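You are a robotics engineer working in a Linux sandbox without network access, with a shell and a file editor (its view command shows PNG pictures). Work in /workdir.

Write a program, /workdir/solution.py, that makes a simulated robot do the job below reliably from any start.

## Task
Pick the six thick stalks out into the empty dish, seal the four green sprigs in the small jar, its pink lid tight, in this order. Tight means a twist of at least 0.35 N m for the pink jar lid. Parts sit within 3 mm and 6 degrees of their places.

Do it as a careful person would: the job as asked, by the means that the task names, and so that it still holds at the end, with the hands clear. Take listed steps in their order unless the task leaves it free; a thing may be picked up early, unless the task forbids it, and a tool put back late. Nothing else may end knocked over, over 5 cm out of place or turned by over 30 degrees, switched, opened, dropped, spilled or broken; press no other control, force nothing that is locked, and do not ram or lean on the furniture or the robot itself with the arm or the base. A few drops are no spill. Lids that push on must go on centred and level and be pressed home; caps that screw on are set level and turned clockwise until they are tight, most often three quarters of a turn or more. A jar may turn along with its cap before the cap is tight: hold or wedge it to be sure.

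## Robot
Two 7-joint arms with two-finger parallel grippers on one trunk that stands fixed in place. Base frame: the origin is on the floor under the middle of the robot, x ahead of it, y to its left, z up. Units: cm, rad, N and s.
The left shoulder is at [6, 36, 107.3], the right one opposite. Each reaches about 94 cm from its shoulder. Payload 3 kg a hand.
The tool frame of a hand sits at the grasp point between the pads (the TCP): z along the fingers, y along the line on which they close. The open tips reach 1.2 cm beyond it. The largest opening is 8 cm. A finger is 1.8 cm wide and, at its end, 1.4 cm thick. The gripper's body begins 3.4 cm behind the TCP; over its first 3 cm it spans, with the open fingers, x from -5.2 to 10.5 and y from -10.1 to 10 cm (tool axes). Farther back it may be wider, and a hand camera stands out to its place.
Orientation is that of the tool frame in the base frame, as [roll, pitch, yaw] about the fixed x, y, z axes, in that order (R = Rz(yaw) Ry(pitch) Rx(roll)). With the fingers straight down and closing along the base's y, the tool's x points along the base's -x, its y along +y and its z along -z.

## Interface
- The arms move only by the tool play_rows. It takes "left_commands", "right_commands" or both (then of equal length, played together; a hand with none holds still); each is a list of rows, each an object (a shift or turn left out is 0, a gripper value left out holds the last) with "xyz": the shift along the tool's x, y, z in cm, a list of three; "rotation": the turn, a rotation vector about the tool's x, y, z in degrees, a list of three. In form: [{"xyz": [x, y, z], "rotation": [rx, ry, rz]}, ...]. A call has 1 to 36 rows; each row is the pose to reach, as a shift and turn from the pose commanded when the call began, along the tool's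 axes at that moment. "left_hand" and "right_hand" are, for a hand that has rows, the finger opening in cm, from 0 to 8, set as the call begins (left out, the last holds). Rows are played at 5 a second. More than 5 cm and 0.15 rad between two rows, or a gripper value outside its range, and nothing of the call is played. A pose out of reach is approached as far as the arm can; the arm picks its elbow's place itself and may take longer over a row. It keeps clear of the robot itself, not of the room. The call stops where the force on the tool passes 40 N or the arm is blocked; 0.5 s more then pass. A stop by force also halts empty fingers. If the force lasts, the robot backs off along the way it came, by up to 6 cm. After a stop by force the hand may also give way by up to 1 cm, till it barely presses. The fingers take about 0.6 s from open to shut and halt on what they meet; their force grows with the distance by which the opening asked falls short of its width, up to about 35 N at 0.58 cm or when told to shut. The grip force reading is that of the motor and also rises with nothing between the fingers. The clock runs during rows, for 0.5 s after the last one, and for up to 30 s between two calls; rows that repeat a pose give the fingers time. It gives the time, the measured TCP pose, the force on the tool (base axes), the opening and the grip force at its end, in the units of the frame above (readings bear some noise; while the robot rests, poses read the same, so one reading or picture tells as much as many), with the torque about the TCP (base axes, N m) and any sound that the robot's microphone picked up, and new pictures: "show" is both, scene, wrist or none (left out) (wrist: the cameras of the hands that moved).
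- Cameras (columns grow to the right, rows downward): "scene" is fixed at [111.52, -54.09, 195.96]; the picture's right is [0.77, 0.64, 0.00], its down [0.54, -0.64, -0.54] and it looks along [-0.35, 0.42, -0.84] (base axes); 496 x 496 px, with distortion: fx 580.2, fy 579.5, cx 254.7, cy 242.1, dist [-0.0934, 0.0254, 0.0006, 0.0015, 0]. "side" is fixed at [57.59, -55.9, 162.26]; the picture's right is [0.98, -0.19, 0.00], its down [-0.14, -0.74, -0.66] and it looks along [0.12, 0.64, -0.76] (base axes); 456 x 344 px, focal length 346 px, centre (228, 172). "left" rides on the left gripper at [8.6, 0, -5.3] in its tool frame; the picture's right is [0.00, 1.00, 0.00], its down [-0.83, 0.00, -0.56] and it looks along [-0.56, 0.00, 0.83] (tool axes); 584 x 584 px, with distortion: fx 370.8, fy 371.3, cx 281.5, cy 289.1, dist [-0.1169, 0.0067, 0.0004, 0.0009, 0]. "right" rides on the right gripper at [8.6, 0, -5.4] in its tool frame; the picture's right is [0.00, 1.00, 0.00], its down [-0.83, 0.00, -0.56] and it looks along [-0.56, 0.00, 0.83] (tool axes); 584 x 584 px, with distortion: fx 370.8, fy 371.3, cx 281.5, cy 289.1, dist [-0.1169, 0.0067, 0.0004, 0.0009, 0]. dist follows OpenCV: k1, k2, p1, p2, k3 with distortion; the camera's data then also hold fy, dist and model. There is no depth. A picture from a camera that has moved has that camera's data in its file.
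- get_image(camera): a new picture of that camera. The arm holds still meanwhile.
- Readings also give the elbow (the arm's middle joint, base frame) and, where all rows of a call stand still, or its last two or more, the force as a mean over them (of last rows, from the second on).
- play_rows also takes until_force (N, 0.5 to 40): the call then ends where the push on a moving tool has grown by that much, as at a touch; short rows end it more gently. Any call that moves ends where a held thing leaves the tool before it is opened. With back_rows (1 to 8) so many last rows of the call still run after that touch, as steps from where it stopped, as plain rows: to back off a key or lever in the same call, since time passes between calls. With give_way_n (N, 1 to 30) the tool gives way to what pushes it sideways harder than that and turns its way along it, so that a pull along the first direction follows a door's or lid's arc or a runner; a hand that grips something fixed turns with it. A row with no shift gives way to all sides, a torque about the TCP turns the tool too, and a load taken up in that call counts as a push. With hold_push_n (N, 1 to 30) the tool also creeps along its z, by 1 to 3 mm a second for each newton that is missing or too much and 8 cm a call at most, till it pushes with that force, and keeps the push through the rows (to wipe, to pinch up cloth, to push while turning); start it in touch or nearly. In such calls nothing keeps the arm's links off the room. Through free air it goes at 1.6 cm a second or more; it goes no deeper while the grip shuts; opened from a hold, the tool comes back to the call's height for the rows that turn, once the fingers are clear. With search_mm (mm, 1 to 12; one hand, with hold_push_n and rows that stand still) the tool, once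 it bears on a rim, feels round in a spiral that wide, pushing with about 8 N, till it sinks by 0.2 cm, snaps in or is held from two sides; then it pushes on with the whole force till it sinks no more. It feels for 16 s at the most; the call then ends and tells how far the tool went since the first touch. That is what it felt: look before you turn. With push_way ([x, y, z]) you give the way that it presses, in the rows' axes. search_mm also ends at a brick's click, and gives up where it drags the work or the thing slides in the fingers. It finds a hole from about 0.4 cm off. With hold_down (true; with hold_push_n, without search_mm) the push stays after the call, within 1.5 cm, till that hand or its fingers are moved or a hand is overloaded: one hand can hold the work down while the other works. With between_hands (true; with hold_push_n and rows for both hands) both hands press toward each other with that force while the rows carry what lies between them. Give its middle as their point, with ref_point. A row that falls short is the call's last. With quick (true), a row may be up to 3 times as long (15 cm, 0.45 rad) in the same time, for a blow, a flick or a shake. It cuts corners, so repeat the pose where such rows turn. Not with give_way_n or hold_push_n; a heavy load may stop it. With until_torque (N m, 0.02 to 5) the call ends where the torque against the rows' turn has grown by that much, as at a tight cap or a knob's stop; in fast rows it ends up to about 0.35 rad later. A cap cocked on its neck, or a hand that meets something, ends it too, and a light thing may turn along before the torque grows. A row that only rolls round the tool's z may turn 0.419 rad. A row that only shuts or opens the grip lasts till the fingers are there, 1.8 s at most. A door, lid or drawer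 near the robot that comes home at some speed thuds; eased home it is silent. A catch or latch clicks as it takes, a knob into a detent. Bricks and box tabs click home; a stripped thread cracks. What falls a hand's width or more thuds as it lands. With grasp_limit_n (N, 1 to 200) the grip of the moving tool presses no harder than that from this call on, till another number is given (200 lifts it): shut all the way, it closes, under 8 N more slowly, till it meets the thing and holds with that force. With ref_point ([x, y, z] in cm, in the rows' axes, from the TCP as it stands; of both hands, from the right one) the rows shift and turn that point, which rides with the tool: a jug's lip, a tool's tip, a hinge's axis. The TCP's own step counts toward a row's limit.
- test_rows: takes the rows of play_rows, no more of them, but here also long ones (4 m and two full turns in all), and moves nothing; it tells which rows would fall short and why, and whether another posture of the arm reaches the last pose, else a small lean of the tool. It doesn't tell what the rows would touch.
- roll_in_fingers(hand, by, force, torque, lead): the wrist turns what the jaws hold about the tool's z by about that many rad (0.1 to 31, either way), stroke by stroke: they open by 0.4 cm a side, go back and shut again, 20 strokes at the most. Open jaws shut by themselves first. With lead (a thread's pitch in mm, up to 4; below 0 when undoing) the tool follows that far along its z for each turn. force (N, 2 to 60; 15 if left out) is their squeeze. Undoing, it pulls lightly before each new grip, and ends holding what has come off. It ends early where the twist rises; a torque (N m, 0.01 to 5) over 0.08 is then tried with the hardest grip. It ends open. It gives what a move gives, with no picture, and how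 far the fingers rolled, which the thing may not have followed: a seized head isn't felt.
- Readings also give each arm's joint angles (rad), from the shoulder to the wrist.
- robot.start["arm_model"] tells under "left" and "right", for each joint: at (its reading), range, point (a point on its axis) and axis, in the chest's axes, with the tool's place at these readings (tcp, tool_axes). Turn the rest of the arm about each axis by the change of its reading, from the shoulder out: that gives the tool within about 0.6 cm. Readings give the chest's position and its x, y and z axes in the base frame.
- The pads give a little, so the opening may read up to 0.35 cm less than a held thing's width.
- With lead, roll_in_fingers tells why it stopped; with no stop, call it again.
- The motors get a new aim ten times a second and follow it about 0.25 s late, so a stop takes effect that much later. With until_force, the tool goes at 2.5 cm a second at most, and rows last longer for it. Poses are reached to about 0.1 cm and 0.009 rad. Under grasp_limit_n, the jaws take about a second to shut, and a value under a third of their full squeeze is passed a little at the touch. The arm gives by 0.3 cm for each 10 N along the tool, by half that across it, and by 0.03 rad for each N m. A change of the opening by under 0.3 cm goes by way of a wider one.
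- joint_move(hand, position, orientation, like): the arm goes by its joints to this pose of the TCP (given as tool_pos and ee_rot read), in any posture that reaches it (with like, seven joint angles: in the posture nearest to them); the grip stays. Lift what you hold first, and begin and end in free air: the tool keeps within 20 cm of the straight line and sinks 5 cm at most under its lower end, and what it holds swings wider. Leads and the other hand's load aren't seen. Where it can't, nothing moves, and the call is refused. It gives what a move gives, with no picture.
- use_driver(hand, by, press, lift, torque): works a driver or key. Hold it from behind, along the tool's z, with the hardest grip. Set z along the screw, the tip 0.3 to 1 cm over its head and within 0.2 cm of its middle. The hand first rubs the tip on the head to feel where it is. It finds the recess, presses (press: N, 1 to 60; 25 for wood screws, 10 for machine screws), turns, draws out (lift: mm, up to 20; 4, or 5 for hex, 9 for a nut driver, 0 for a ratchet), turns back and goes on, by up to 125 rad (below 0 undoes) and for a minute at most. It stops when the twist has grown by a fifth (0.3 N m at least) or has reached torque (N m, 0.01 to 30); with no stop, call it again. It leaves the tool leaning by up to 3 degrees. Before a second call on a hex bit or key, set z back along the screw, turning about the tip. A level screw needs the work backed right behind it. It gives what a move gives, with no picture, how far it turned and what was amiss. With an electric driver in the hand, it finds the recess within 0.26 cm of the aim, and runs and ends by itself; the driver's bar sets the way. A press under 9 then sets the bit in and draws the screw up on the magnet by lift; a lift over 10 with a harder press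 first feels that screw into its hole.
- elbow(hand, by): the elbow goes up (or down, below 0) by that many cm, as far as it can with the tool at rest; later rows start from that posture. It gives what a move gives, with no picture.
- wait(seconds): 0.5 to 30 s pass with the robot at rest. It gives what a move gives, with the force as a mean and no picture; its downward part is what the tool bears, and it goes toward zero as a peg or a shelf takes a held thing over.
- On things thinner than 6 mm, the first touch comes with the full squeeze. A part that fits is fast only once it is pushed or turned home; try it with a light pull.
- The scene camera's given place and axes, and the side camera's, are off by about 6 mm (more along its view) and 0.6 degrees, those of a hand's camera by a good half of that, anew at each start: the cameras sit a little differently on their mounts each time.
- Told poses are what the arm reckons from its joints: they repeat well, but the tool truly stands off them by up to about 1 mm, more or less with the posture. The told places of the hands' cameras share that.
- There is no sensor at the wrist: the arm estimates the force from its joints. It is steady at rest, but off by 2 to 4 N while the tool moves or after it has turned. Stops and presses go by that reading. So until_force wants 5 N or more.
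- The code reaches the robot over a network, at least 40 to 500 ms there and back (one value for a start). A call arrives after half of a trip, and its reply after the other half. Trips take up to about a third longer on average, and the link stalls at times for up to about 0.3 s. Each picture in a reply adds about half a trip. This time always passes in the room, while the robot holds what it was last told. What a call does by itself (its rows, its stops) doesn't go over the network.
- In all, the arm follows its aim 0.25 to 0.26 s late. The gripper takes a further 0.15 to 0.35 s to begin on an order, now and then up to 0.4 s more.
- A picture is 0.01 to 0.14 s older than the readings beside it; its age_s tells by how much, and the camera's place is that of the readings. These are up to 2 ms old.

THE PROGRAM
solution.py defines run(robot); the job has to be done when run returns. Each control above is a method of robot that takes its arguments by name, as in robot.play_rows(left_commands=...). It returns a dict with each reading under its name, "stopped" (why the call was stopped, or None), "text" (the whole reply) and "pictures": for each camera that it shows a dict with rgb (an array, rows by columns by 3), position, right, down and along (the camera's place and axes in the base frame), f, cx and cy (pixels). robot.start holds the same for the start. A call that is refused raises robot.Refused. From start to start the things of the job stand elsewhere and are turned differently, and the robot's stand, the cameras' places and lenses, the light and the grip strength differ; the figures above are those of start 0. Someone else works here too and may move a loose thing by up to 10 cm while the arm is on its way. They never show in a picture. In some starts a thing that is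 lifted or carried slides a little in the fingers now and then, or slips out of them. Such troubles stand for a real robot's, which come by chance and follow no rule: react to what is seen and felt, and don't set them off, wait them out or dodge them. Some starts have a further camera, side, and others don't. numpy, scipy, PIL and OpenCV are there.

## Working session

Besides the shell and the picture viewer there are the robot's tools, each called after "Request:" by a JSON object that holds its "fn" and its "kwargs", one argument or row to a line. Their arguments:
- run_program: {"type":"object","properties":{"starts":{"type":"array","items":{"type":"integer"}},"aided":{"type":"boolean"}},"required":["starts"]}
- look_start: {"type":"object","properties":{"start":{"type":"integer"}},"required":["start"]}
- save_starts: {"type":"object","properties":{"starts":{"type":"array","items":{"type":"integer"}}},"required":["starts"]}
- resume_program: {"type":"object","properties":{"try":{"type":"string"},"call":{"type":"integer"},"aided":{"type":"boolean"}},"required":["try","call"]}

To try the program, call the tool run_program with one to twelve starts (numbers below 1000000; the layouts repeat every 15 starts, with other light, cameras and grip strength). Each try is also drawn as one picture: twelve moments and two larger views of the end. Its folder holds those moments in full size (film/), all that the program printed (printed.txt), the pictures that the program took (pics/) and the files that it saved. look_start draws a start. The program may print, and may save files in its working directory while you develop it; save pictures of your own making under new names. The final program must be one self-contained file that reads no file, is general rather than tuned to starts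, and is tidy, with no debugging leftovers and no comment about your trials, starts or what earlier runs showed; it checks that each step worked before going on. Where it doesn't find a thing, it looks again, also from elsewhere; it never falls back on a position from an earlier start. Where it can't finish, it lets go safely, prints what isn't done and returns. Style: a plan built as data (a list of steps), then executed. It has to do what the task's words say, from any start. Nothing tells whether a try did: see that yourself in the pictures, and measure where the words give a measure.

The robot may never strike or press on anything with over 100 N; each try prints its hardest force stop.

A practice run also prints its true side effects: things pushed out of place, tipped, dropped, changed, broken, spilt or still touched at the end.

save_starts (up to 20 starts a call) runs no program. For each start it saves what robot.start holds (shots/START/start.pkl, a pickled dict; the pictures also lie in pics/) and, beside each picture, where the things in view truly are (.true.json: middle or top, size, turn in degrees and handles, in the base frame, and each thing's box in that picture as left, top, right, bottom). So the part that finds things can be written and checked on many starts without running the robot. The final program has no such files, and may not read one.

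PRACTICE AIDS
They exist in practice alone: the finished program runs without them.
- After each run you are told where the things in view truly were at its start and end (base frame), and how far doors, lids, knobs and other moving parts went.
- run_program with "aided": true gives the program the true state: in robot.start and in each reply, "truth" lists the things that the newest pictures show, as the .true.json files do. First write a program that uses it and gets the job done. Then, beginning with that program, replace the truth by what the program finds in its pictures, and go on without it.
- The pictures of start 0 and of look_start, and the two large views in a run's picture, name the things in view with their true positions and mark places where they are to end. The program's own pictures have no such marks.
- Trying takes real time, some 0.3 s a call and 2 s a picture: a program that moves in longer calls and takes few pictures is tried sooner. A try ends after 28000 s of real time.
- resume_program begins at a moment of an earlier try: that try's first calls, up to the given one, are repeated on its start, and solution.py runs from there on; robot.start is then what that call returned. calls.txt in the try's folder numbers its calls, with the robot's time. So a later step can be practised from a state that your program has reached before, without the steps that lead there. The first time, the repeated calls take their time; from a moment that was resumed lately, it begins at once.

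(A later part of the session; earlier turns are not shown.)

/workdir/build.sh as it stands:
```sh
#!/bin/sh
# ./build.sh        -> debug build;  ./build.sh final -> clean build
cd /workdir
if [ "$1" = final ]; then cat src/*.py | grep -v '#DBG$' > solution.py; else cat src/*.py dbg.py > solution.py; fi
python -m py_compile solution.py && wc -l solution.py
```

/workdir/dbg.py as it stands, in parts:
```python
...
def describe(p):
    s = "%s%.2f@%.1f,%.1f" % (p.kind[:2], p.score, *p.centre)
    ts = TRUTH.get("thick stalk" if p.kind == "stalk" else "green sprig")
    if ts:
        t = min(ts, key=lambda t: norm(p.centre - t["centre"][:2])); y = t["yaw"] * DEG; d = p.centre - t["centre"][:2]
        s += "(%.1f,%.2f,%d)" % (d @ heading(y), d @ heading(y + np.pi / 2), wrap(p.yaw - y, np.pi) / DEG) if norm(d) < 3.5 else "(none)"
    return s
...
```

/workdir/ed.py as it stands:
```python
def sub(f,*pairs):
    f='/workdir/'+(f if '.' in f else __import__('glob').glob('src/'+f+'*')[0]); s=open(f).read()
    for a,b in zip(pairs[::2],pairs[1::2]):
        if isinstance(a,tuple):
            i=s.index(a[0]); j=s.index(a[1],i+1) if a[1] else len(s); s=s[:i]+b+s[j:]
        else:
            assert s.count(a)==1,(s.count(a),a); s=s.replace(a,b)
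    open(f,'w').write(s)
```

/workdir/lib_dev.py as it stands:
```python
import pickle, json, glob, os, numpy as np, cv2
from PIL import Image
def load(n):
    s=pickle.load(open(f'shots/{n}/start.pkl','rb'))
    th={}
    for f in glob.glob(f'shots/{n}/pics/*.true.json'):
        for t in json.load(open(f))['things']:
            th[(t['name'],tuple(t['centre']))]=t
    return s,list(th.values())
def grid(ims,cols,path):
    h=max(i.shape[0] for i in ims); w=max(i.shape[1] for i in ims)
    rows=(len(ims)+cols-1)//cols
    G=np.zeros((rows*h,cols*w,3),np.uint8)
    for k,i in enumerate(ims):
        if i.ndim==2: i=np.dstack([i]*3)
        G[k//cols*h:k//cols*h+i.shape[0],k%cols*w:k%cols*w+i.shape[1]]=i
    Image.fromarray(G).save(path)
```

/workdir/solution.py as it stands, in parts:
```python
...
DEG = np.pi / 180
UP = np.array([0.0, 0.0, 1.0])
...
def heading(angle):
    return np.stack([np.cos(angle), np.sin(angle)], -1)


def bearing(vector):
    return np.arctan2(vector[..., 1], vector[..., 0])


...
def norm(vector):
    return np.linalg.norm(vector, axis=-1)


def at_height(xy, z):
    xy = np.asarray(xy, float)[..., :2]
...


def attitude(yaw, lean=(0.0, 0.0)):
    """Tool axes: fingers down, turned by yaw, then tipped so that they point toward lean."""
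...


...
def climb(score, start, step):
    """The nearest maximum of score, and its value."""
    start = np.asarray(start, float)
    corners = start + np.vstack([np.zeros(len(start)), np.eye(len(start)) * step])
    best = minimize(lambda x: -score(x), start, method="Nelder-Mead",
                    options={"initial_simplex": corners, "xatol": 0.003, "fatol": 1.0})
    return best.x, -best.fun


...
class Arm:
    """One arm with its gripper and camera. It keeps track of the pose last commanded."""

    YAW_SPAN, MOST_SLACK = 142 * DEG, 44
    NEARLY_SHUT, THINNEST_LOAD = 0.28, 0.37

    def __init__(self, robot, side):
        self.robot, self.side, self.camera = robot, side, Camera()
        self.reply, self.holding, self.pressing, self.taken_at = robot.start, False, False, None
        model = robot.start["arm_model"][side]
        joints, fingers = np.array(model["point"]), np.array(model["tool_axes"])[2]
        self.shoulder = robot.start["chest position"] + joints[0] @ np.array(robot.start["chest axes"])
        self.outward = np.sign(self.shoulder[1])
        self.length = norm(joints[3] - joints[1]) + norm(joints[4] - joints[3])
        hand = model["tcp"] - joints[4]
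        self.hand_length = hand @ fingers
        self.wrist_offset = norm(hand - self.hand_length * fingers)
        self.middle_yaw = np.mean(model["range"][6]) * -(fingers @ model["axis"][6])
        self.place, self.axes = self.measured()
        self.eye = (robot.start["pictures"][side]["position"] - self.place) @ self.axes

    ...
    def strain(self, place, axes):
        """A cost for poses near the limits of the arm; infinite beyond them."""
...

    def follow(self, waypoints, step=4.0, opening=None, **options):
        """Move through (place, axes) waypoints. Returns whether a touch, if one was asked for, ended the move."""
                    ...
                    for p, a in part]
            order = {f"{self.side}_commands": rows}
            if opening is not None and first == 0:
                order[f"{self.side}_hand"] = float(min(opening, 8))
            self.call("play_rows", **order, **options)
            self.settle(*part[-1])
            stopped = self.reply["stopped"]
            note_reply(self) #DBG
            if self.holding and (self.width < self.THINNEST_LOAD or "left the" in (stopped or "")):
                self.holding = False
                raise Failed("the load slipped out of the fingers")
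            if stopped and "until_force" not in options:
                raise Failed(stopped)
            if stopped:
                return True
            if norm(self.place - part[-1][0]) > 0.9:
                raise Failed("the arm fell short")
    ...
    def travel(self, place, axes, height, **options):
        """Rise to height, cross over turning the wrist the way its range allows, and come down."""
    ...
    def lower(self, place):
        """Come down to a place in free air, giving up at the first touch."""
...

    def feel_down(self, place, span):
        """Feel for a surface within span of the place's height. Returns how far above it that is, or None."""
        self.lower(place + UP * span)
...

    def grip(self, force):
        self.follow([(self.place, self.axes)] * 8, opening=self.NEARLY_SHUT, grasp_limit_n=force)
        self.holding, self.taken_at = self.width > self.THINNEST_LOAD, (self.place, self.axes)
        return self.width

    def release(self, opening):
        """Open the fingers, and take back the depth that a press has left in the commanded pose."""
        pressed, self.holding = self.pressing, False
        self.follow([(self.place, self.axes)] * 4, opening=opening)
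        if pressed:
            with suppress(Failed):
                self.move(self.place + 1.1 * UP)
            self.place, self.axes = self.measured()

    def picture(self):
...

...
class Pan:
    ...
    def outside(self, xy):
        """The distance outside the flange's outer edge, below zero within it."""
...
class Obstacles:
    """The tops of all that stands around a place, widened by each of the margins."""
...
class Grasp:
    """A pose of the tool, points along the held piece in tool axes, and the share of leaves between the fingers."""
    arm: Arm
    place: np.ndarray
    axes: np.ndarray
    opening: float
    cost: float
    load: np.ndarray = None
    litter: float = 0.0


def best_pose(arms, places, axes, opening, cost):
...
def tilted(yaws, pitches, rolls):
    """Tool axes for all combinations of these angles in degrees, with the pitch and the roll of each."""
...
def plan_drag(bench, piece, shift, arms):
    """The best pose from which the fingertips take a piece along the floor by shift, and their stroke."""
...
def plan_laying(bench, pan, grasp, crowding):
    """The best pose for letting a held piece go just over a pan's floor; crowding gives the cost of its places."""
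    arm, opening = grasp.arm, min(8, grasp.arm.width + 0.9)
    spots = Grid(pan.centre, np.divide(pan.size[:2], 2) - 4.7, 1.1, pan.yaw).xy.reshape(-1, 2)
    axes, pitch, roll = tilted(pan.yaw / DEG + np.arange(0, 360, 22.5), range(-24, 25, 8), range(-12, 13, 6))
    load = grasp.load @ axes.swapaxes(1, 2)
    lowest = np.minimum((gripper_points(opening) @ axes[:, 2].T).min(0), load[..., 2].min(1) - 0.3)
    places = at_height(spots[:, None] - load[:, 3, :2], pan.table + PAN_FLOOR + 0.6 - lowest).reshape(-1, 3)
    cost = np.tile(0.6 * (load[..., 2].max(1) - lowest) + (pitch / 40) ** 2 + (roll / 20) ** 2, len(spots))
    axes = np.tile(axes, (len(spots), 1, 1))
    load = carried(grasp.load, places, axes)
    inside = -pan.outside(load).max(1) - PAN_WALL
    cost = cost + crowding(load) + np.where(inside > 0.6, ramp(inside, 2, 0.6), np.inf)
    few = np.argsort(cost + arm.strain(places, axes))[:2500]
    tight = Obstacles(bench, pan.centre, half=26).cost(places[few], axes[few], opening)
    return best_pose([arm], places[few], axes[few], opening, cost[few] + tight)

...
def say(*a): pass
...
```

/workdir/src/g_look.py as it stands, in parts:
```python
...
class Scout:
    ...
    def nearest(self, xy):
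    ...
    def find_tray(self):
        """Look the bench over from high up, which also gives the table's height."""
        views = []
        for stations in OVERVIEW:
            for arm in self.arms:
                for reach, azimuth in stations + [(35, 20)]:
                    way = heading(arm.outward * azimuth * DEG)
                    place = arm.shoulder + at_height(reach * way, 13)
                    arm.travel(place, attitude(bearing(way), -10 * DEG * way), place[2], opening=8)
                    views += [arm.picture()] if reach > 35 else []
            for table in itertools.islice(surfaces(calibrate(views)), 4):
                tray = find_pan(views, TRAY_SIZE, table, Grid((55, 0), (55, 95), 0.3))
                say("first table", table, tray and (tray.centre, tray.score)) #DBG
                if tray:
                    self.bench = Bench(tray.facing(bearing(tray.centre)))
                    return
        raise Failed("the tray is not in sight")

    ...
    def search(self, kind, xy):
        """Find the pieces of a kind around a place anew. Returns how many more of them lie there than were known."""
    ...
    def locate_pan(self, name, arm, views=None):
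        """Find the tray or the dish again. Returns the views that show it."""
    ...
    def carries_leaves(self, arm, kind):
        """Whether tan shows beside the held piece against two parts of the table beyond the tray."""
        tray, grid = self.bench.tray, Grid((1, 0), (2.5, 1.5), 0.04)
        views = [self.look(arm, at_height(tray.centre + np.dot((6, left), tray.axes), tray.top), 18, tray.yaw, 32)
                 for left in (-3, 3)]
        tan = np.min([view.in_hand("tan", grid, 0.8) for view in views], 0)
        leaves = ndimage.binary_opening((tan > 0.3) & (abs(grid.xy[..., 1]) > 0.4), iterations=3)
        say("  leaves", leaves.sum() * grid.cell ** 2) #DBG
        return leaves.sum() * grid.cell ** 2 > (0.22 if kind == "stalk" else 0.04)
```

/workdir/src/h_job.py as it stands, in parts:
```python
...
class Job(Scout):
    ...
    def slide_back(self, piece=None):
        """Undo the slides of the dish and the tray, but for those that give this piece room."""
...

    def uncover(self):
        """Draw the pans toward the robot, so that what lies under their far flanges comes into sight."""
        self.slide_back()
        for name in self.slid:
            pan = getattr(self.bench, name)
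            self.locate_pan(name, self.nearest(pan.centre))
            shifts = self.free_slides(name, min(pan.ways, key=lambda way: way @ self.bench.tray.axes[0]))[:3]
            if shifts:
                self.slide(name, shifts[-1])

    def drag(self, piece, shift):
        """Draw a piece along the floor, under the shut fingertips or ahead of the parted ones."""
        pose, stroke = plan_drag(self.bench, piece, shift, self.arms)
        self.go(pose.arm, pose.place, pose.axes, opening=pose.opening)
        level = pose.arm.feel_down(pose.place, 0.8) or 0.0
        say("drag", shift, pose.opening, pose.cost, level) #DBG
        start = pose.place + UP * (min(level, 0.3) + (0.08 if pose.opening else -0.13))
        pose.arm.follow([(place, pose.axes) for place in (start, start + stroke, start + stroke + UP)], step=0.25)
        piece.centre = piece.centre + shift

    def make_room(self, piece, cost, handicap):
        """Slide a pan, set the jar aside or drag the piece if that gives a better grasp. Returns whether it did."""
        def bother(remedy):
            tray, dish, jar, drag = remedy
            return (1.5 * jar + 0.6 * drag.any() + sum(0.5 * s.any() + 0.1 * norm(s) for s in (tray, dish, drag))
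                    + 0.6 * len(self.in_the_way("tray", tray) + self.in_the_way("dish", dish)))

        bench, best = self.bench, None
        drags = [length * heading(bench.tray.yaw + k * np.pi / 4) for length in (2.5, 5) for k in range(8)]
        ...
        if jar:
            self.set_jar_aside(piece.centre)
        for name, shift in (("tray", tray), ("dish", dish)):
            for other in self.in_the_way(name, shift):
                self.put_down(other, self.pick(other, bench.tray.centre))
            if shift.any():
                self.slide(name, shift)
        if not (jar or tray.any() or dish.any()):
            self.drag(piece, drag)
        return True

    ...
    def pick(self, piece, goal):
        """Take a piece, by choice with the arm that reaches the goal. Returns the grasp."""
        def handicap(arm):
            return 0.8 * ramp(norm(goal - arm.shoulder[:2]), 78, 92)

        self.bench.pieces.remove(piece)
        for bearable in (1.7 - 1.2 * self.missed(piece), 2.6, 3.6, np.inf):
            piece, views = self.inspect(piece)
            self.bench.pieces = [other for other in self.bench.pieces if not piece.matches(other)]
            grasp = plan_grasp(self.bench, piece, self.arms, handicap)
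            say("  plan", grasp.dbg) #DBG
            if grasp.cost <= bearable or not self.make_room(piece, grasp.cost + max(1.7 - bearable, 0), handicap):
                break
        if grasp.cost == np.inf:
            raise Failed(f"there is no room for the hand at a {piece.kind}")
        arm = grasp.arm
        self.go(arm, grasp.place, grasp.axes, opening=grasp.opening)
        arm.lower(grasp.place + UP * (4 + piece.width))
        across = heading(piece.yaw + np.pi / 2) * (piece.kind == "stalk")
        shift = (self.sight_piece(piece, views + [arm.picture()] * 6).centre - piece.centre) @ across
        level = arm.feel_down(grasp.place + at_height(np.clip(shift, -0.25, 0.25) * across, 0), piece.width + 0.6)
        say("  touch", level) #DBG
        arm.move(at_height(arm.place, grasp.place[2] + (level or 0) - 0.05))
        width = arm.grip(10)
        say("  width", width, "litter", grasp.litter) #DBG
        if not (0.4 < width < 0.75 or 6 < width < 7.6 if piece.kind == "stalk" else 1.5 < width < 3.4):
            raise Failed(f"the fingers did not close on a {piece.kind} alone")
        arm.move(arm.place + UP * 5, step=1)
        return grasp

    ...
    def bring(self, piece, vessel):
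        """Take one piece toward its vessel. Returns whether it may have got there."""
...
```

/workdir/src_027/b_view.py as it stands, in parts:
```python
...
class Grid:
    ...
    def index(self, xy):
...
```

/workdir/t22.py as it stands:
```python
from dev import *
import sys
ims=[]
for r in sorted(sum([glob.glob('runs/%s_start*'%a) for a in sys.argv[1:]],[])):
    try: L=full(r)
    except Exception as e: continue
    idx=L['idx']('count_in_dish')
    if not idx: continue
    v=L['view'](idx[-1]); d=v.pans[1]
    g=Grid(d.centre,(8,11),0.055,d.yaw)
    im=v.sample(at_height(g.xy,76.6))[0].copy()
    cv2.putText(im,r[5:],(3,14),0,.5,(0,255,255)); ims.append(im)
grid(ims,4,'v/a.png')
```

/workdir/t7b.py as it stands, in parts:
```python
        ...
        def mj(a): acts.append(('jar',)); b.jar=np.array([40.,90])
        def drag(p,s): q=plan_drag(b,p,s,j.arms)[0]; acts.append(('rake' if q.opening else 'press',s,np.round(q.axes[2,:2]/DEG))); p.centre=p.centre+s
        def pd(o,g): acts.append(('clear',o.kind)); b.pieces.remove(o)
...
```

```bash
cd /workdir && python - <<'E'
import pickle,glob,collections
for f in sorted(glob.glob('runs/030*/res.pkl')):
    M=[]
    s=''
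    for m,w,w2,z in pickle.load(open(f,'rb')):
        if m not in M: M.append(m)
        s+='ABCDEF'[M.index(m)]+('' if 1.8<w<1.97 and w2>1.8 else '%.2f/%.2f '%(w,w2))
    print(f[9:16],s)
E
sed -n 12,30p runs/030_start73/calls.txt | cut -c1-200
```

```text
start13 A2.01/2.01 BCDEFABCDEFABCDEFABC2.12/1.90 DEFA2.33/2.33 BCDEFABCD1.97/1.97 EFABCDEF
start28 ABCDE1.76/1.76 F1.65/0.00 A0.24/0.00 B0.35/0.00 C0.62/0.00 D1.70/0.00 E1.78/1.78 F1.73/0.00 A0.51/0.00 B0.43/0.00 C0.46/0.00 D1.76/1.78 E1.67/0.00 F1.70/0.00 A0.46/0.00 B0.49/0.00 C0.43/0.00 D1.73/0.00 E1.76/1.73 FA2.46/2.46 BC0.46/0.00 D1.84/1.76 E1.73/0.00 F1.67/0.00 A0.84/0.00 B0.32/0.00 C0.35/0.00 D1.73/0.00 E1.65/0.00 F1.65/0.00 A0.43/0.00 B0.46/0.00 C0.51/0.00 D1.73/0.00 E1.78/1.78 F1.67/0.00 
start43 ABC
start58 A2.11/2.11 BCDEFAB0.00/0.00 C0.55/0.00 D1.79/1.87 EFA0.00/0.00 B0.31/0.00 CDEFABCDEFA0.82/0.00 BC0.55/0.00 DEF
start73 ABCDEFABCDEF2.23/1.66 A2.45/2.45 B0.00/0.00 CDE
start88 A1.20/0.00 BCDEFABCDEFABCDEFABCDEFABCDEFABCDEFABCDEF
12 28.5 s play_rows
13 30.5 s play_rows
14 31.0 s get_image
15 33.9 s play_rows
16 36.0 s play_rows
17 38.6 s play_rows
18 40.0 s play_rows
19 45.1 s play_rows
20 47.1 s play_rows
21 49.9 s play_rows
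22 52.0 s play_rows
23 52.5 s get_image
24 58.2 s play_rows
25 60.2 s play_rows
26 62.9 s play_rows
27 64.3 s play_rows
28 67.0 s play_rows
29 69.2 s play_rows
30 72.2 s play_rows
```

```bash
cd /workdir && python - <<'E'
from lib_dev import *
import cv2
ims=[]
for r,ks in (('030_start28',(5,6,7,8,9,10)),('030_start58',(7,8,9,12,13,14))):
    fs=[f for f in sorted(glob.glob('runs/'+r+'/pics/*.png'),key=lambda f:int(os.path.basename(f).split('_')[0])) if '/000_' not in f]
    print(len(fs))
    ims+=[cv2.resize(np.array(Image.open(fs[k]).convert('RGB'))[0:500,80:500],(252,300)) for k in ks]
grid(ims,6,'v/a.png')
E
cat t16.py | head -20; python - <<'E'
import pickle,glob,numpy as np
# duration of grips per run
for r in sorted(glob.glob('/workdir/runs/029*')):
    Q=pickle.load(open(r+'/meta.pkl','rb'))['q']
    print(r[-3:],' '.join('%.1f:%.2f'%(b[0]-a[0],b[6]) for a,b in zip(Q,Q[1:]) if b[7]=='grip' and b[8]=='pick' and (b[6]>1 or b[6]<.4)))
E
```

```text
42
30
import glob,re,sys,collections,numpy as np
rows=[]
for f in sorted(sum([glob.glob('runs/%s*/log.txt'%p) for p in sys.argv[1:]],[])):
    plan=kind=None; lines=open(f).read().split('\n')
    for i,l in enumerate(lines):
        m=re.search(r'PIECE \d (s.)',l)
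        if m: kind=m[1]
        m=re.search(r'plan (.) sh(\S+)/(\S+) sk(\S+) lean\[\s*(\S+)\s+(\S+?)\s*\] w(\S+) c(\S+)',l)
        if m: plan=m.groups()
        m=re.search(r'touch (\S+)',l)
        if m and plan:
            nxt=' '.join(lines[i+1:i+5]); w=re.search(r'width (\S+)',nxt); bad='did not close' in nxt or 'passed its limit' in nxt
            rest=' '.join(lines[i+1:i+14]).split('PIECE')[0]; slip='slipped' in rest or 'left the' in rest
            rows.append((kind,abs(int(plan[3])),abs(float(plan[4])),abs(float(plan[5])),bad,slip,f[5:-8],l[:4],plan,m[1],w and w[1]))
for k in('st','sp'):
    for key,n in((1,'skew'),(2,'pitch'),(3,'roll')):
        c=collections.defaultdict(lambda:[0,0,0])
        for r in rows:
            if r[0]==k: c[r[key]][0]+=1; c[r[key]][1]+=r[4]; c[r[key]][2]+=r[5]
        print(k,n,' '.join('%d:%d/%d/%d'%(a,*b) for a,b in sorted(c.items())))
120 7.0:0.21
122 
124 2.9:0.23
125 3.4:2.18 3.4:1.90 3.1:2.18 3.2:3.06
126 3.7:1.90 3.5:3.05 3.5:1.90 1.9:1.90
127 3.4:1.91 3.5:1.93 4.9:0.19 3.5:1.91 3.9:1.93 3.5:1.91 4.1:0.18 3.5:2.01
129 3.6:1.91 3.3:1.91 3.6:1.91 3.6:2.44 2.9:2.31
130 3.0:1.89 3.6:1.91 3.3:2.33 3.4:1.91 3.4:2.33
131 3.6:6.54 3.7:1.92 3.6:1.90 3.6:1.90 4.2:0.22 3.4:2.34 3.7:1.90
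132 3.3:0.19 3.4:1.92 3.5:1.92 3.7:2.29 3.4:1.92
133 1.8:1.09 3.8:1.92 3.8:1.91 3.3:2.26 3.6:3.06
134 3.8:1.91 3.7:2.27 3.6:1.91 3.8:1.91
```

View /workdir/v/a.png

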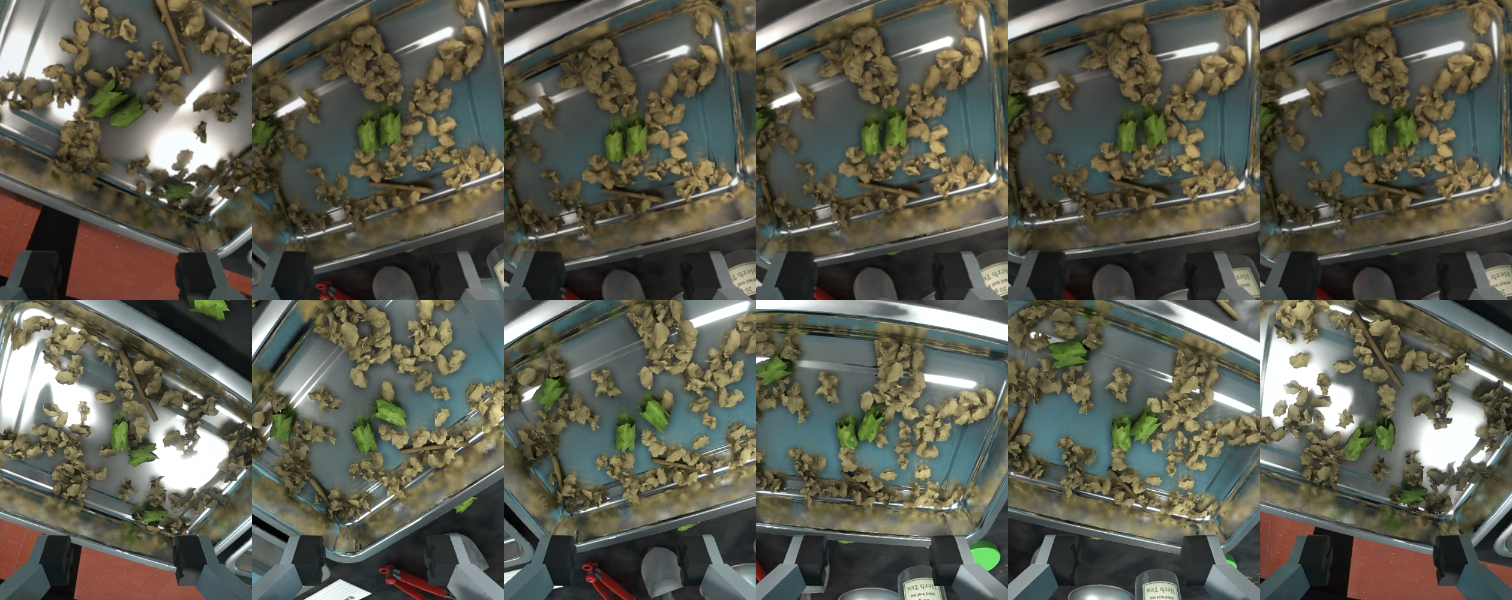

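```bash
cd /workdir
python - <<'E'
from ed import sub
sub('c',
'    NEARLY_SHUT, THINNEST_LOAD = 0.28, 0.37\n','',
'self.THINNEST_LOAD or','self.empty_width or',
'''robot.start, False, False, None
''','''robot.start, False, False, None
        self.empty_width = 0.0
''',
('    def grip(','    def release('),'''    def grip(self, force, opening=3.0):
        """Close the fingers toward this opening. Returns the width at which they halt."""
        self.empty_width = opening + 0.09
        try:
            self.follow([(self.place, self.axes)] * 8, opening=opening, grasp_limit_n=force)
        finally:
            self.holding, self.taken_at = self.width > self.empty_width, (self.place, self.axes)
        return self.width

''')
sub('f',
'''    """A pose of the tool, points along the held piece in tool axes, and the share of leaves between the fingers."""''',
'''    """A pose of the tool.

    For taking a piece, load holds points along it in tool axes, litter is the share of leaves between
    the fingers, and lift is how far the tool rises from touching the floor before they close.
    """''',
'    litter: float = 0.0\n','    litter: float = 0.0\n    lift: float = 0.0\n',
'''    return best
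''','''    tip = best.place[2] + 1.2 * best.axes[2, 2] + abs(best.axes[2, 1]) * piece.width / 2 - piece.floor
    best.lift = max(0.06 - tip, -0.05) if stalk else max((0.62 if piece.floor > bench.table else 0.2) - tip, 0.08)
    return best
''',
'PAN_FLOOR + 0.6 - lowest)','PAN_FLOOR + 0.6 + grasp.lift - lowest)')
sub('g',
('        views = []\n        for stations in OVERVIEW','            for table in'),'''        def hover(arm, reach, azimuth):
            way = heading(arm.outward * azimuth * DEG)
            place = arm.shoulder + at_height(reach * way, 13)
            arm.travel(place, attitude(bearing(way), -10 * DEG * way), place[2], opening=8)
            return arm

        views = []
        for arm in self.arms:
            hover(arm, *OVERVIEW[0][0])
        for stations in OVERVIEW:
            for arm in self.arms:
                views += [hover(arm, *station).picture() for station in stations]
                hover(arm, 35, 20)
''',
'np.dot((6, left), tray.axes), tray.top), 18, tray.yaw, 32)','np.dot((1, left), tray.axes), tray.top), 18, tray.yaw, 38)')
sub('h',
'''    def uncover(self):
        """Draw the pans toward the robot, so that what lies under their far flanges comes into sight."""
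        self.slide_back()
        for name in self.slid:
            pan = getattr(self.bench, name)
            self.locate_pan(name, self.nearest(pan.centre))
''','''    def sweep(self, pan):
        """Run the shut fingers along the inside of a pan's walls, so that a stalk that leans there falls flat."""
        corners = (np.divide(pan.size[:2], 2) - 3.7) * [(1, 1), (-1, 1), (-1, -1), (1, -1)]
        corners = at_height(pan.centre + corners @ pan.axes, pan.table + 0.45 * pan.size[2])
        axes, pitch, _ = tilted(pan.yaw / DEG + np.arange(0, 360, 90), (-12, 0, 12), [0])
        obstacles = Obstacles(self.bench, pan.centre, pan, 28)
        for side in zip(corners, np.roll(corners, -1, 0)):
            way = np.linspace(*side, 9)[:, None] - 1.2 * axes[..., 2]
            cost = abs(pitch) / 10 + np.max([obstacles.cost(places, axes, 0) for places in way], 0)
            pose = min((best_pose([arm], way[0], axes, 0, cost + arm.strain(way[-1], axes)) for arm in self.arms),
                       key=lambda pose: pose.cost)
            say("sweep", *side, pose.cost) #DBG
            if pose.cost < np.inf:
                self.go(pose.arm, pose.place, pose.axes, opening=0)
                with suppress(Failed):
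                    pose.arm.lower(pose.place)
                    pose.arm.lower(pose.place + side[1] - side[0])

    def uncover(self):
        """Sweep the pans, and draw them toward the robot to show what lies under their far flanges."""
        self.slide_back()
        for name in self.slid:
            self.locate_pan(name, self.nearest(getattr(self.bench, name).centre))
            pan = getattr(self.bench, name)
            self.sweep(pan)
''',
('    def drag(self','    def make_room('),'''    def drag(self, piece, shift, pose, stroke):
        """Draw a piece along the floor, under the shut fingertips or ahead of the parted ones."""
        self.go(pose.arm, pose.place, pose.axes, opening=pose.opening)
        level = pose.arm.feel_down(pose.place, 0.8) or 0.0
        say("drag", shift, pose.opening, pose.cost, level) #DBG
        start = pose.place + UP * (min(level, 0.3) + 0.08 if pose.opening else min(level, 0.5) - 0.13)
        pose.arm.follow([(place, pose.axes) for place in (start, start + stroke, start + stroke + UP)], step=0.25)
        piece.centre = piece.centre + shift

    def scrape(self, piece):
        """Drag a piece away from the tray's wall, the fingertips nudging that wall aside. Returns whether it did."""
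        tray, inset = self.bench.tray, -self.bench.tray.outside(piece.centre)
        way = min(tray.ways, key=lambda way: -tray.outside(piece.centre - way))
        axes, pitch, _ = tilted(bearing(way) / DEG + np.array([0, 180]), range(-9, 10, 3), [0])
        places = at_height(piece.centre + (3.05 - inset) * way, piece.floor + piece.width) - 1.2 * axes[..., 2]
        cost = Obstacles(replace(self.bench, pieces=[]), piece.centre, tray).cost(places, axes, 0)
        pose = best_pose(self.arms, places, axes, 0, cost - 12 * axes[:, :2, 2] @ way)
        say("scrape", inset, way, pose.cost) #DBG
        if not 2 < inset < 3.6 or pose.cost == np.inf:
            return False
        self.drag(piece, 4 * way, pose, at_height(4 * way, 0))
        return True

''',
'            self.drag(piece, drag)\n','            self.drag(piece, drag, *plan_drag(bench, piece, drag, self.arms))\n',
'''            if grasp.cost <= bearable or not self.make_room(piece, grasp.cost + max(1.7 - bearable, 0), handicap):
                break
''','''            if grasp.cost <= bearable or not (self.make_room(piece, grasp.cost + max(1.7 - bearable, 0), handicap)
                                              or grasp.cost > 3.6 and self.scrape(piece)):
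                break
''',
'(level or 0) - 0.05))','(level or 0) + grasp.lift))',
'arm.grip(10)','arm.grip(10, 0.28 if piece.kind == "stalk" else 1.55)',
'axes, pitch, _ = tilted(bearing(way) / DEG + np.array([0, 180]), range(-9, 10, 3), [0])','axes = tilted(bearing(way) / DEG + np.array([0, 180]), range(-9, 10, 3), [0])[0]',
'way = min(tray.ways, key=lambda way: -tray.outside(piece.centre - way))','way = max(tray.ways, key=lambda way: tray.outside(piece.centre - way))',
)
sub('t7b.py','def drag(p,s): q=plan_drag(b,p,s,j.arms)[0];','def drag(p,s,q,_):')
import pickle,glob
S=pickle.load(open(glob.glob('shots/*/start.pkl')[0],'rb'))
open('resume.py','w').write('''
_run2 = run
def run(robot):
    print([k for k in robot.start if "model" in k])
    robot.start.setdefault("arm_model", %r)
    robot.start["pictures"] = {s: robot.get_image(camera=s)["pictures"][s] for s in ("left", "right")}
    _run2(robot)
''' % (S['arm_model'],))
E
python t12.py 2>/dev/null | tail -5; python t22.py 029; grep -n " 30[6-9]\.. s\| 310\.. s" runs/029_start124/calls.txt;  grep -n " 100[89]\.. s\| 1010\.. s" runs/029_start120/calls.txt
```

```text
122:122 306.8 s play_rows
123:123 307.0 s get_image
124:124 309.9 s play_rows
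125:125 310.2 s get_image
346:346 1008.3 s play_rows
347:347 1010.3 s play_rows
348:348 1010.4 s get_image
```

View /workdir/v/a.png

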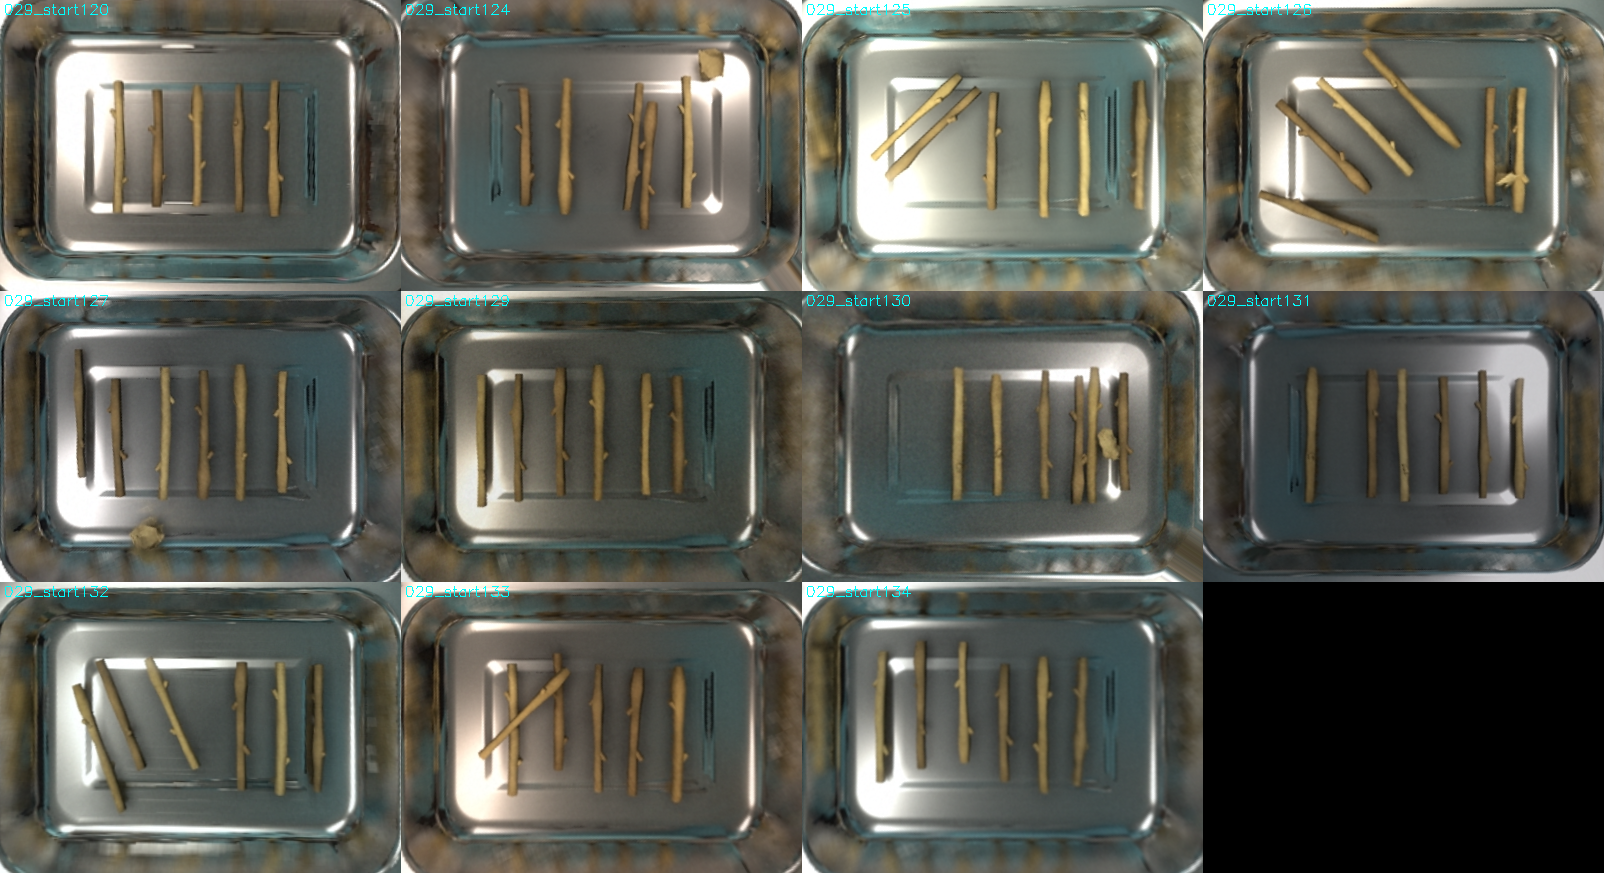

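```bash
cd /workdir && python - <<'E'
from ed import sub
sub('h','(3.05 - inset)','(3 - inset)',
'''the fingertips nudging that wall aside. Returns whether it did."""''','''once a nudge has set that wall beside the tips. Returns whether it did."""''',
'''        self.drag(piece, 4 * way, pose, at_height(4 * way, 0))
''','''        clear, nudge = (pose.place + at_height(gap * way, 0.85) for gap in (0.8, -0.24))
        self.go(pose.arm, clear, pose.axes, opening=0)
        pose.arm.lower(clear)
        pose.arm.follow([(nudge, pose.axes), (clear, pose.axes)], step=0.2)
        self.drag(piece, 4 * way, pose, at_height(4 * way, 0))
''')
E
./build.sh; cat resume.py >> solution.py; cat >> solution.py <<'E'
def trial(job):
    if job.bench.tray.centre[0] < 70:
        job.uncover(); c = np.array([58., -3])
    else: c = np.array([81., 1.6])
    for _ in range(4):
        job.search("stalk", c)
        p = max((p for p in job.bench.pieces if p.kind == "stalk" and p.floor > job.bench.table and norm(p.centre - c) < 8), key=lambda p: p.score)
        say("PIECE", describe(p)); n = len(job.misses)
        job.bring(p, job.bench.dish.centre)
        if n == len(job.misses): return
PLAN[2:] = [("trial", trial, {}, 1)]
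E
```

```text
1908 solution.py
```

Request:
{"fn": "resume_program", "kwargs": {
  "try": "029_start124",
  "call": 122,
  "aided": true
}}

```text
start 124: the program ran to its end; ended at 704 s after 131 calls; force stops 0; side effects: none; picture: runs/031_start124/film.png
truly, at the start (base frame, cm): empty steel dish middle [68.8, -22.2, 77.5], turned -101.0 degrees; thick stalk middle [54.3, 5.5, 76.3], turned 75.0 degrees; thick stalk middle [69.7, 6.1, 76.6], turned -80.0 degrees; thick stalk middle [73.3, -3.4, 76.6], turned -81.0 degrees; thick stalk middle [68.8, 15.6, 76.6], turned -97.0 degrees; thick stalk middle [76.0, 37.3, 76.3], turned -17.0 degrees; thick stalk middle [56.5, 26.1, 76.3], turned 75.0 degrees; sample jar middle [73.4, 30.4, 80.4], turned -77.0 degrees; green sprig middle [74.7, 13.4, 77.2], turned 67.0 degrees; green sprig middle [82.1, 6.4, 76.9], turned 169.0 degrees; green sprig middle [82.7, 15.1, 76.9], turned -53.0 degrees; green sprig middle [65.6, -2.9, 77.2], turned 95.0 degrees; pink jar lid middle [65.1, 28.5, 76.8], turned -77.0 degrees; picking tray middle [67.5, 6.0, 78.2], turned 0.0 degrees; batch card middle [88.5, -25.0, 76.1], turned -87.0 degrees
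truly, at the end (base frame, cm): empty steel dish middle [68.8, -22.3, 77.5], turned -101.0 degrees; thick stalk middle [59.5, -7.9, 80.8], turned 3.0 degrees; thick stalk middle [72.1, 5.4, 76.6], turned -80.0 degrees; thick stalk middle [75.7, -4.2, 76.6], turned -81.0 degrees; thick stalk middle [71.2, 15.0, 76.6], turned -98.0 degrees; thick stalk middle [64.5, -21.7, 76.6], turned -101.0 degrees; thick stalk middle [56.5, 26.1, 76.3], turned 75.0 degrees; sample jar middle [62.3, 40.1, 80.4], turned -71.0 degrees; green sprig middle [77.4, 12.5, 77.2], turned 62.0 degrees; green sprig middle [82.1, 6.4, 76.9], turned 169.0 degrees; green sprig middle [82.7, 15.1, 76.9], turned -53.0 degrees; green sprig middle [68.0, -3.5, 77.2], turned 93.0 degrees; pink jar lid middle [65.1, 28.5, 76.8], turned -77.0 degrees; picking tray middle [69.8, 5.3, 78.2], turned 0.0 degrees; tea scoop middle [94.5, 0.0, 77.7], turned -8.0 degrees; batch card middle [88.5, -25.0, 76.1], turned -87.0 degrees
truly, parts that move: syrup pump slides from 0 (shut) to 13 (open) mm: -0 at the start, -0 to -0 on the way, -0 at the end
['arm_model']
 677 SETBACK no stalk lies there
ValueError: max() iterable argument is empty | real 574s cpu 22s pics 40
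```

Request:
{"fn": "resume_program", "kwargs": {
  "try": "029_start120",
  "call": 347,
  "aided": true
}}

```text
start 120: the program ran to its end; ended at 1351 s after 161 calls; force stops 0; side effects: none; picture: runs/032_start120/film.png
truly, at the start (base frame, cm): empty steel dish middle [75.3, -23.3, 77.5], turned -89.0 degrees; thick stalk middle [74.1, 11.9, 76.6], turned 74.0 degrees; thick stalk middle [78.0, -12.1, 76.3], turned 4.0 degrees; thick stalk middle [76.3, 1.7, 76.6], turned -40.0 degrees; thick stalk middle [67.3, -1.8, 76.6], turned -82.0 degrees; thick stalk middle [59.1, 4.4, 76.3], turned 91.0 degrees; thick stalk middle [67.5, 13.2, 76.6], turned -54.0 degrees; sample jar middle [78.9, 33.7, 80.4], turned 0.0 degrees; green sprig middle [74.6, 26.0, 76.9], turned 98.0 degrees; green sprig middle [69.2, 40.3, 76.9], turned 121.0 degrees; green sprig middle [84.8, -9.1, 76.9], turned 97.0 degrees; green sprig middle [60.6, -12.0, 76.9], turned -14.0 degrees; pink jar lid middle [64.7, 29.5, 76.8], turned -74.0 degrees; picking tray middle [72.5, 6.0, 78.2], turned 0.0 degrees
truly, at the end (base frame, cm): empty steel dish middle [75.3, -23.6, 77.5], turned -89.0 degrees; thick stalk middle [75.2, -23.6, 76.6], turned 91.0 degrees; thick stalk middle [73.0, -23.8, 76.6], turned 90.0 degrees; thick stalk middle [79.4, -23.7, 76.6], turned -89.0 degrees; thick stalk middle [77.4, -23.7, 76.6], turned -89.0 degrees; thick stalk middle [70.8, -23.8, 76.6], turned 91.0 degrees; thick stalk middle [81.1, 2.1, 76.6], turned 92.0 degrees; sample jar middle [78.9, 33.7, 80.4], turned 0.0 degrees; green sprig middle [74.6, 26.0, 76.9], turned 98.0 degrees; green sprig middle [69.2, 40.3, 76.9], turned 121.0 degrees; green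 sprig middle [84.8, -9.1, 76.9], turned 97.0 degrees; green sprig middle [60.6, -12.0, 76.9], turned -14.0 degrees; pink jar lid middle [64.7, 29.5, 76.8], turned -74.0 degrees; picking tray middle [73.1, 6.0, 78.2], turned 2.0 degrees; tea scoop middle [99.5, 0.0, 77.7], turned -8.0 degrees; open packing jar middle [97.5, 18.5, 81.2], turned -75.0 degrees
['arm_model']
1194 SETBACK no stalk lies there
1227 SETBACK no stalk lies there
1305 SETBACK no stalk lies there
1336 SETBACK there is no room for the hand at a stalk
Done. | real 604s cpu 37s pics 65
```

```bash
cd /workdir && wc -l src/*.py dbg.py && ls runs | tail -20
```

```text
   85 src/a_head.py
  211 src/b_view.py
  196 src/c_arm.py
  146 src/d_find.py
  188 src/e_small.py
  221 src/f_grasp.py
  249 src/g_look.py
  563 src/h_job.py
   49 dbg.py
 1908 total
029_start120
029_start122
029_start124
029_start125
029_start126
029_start127
029_start129
029_start130
029_start131
029_start132
029_start133
029_start134
030_start13
030_start28
030_start43
030_start58
030_start73
030_start88
031_start124
032_start120
```

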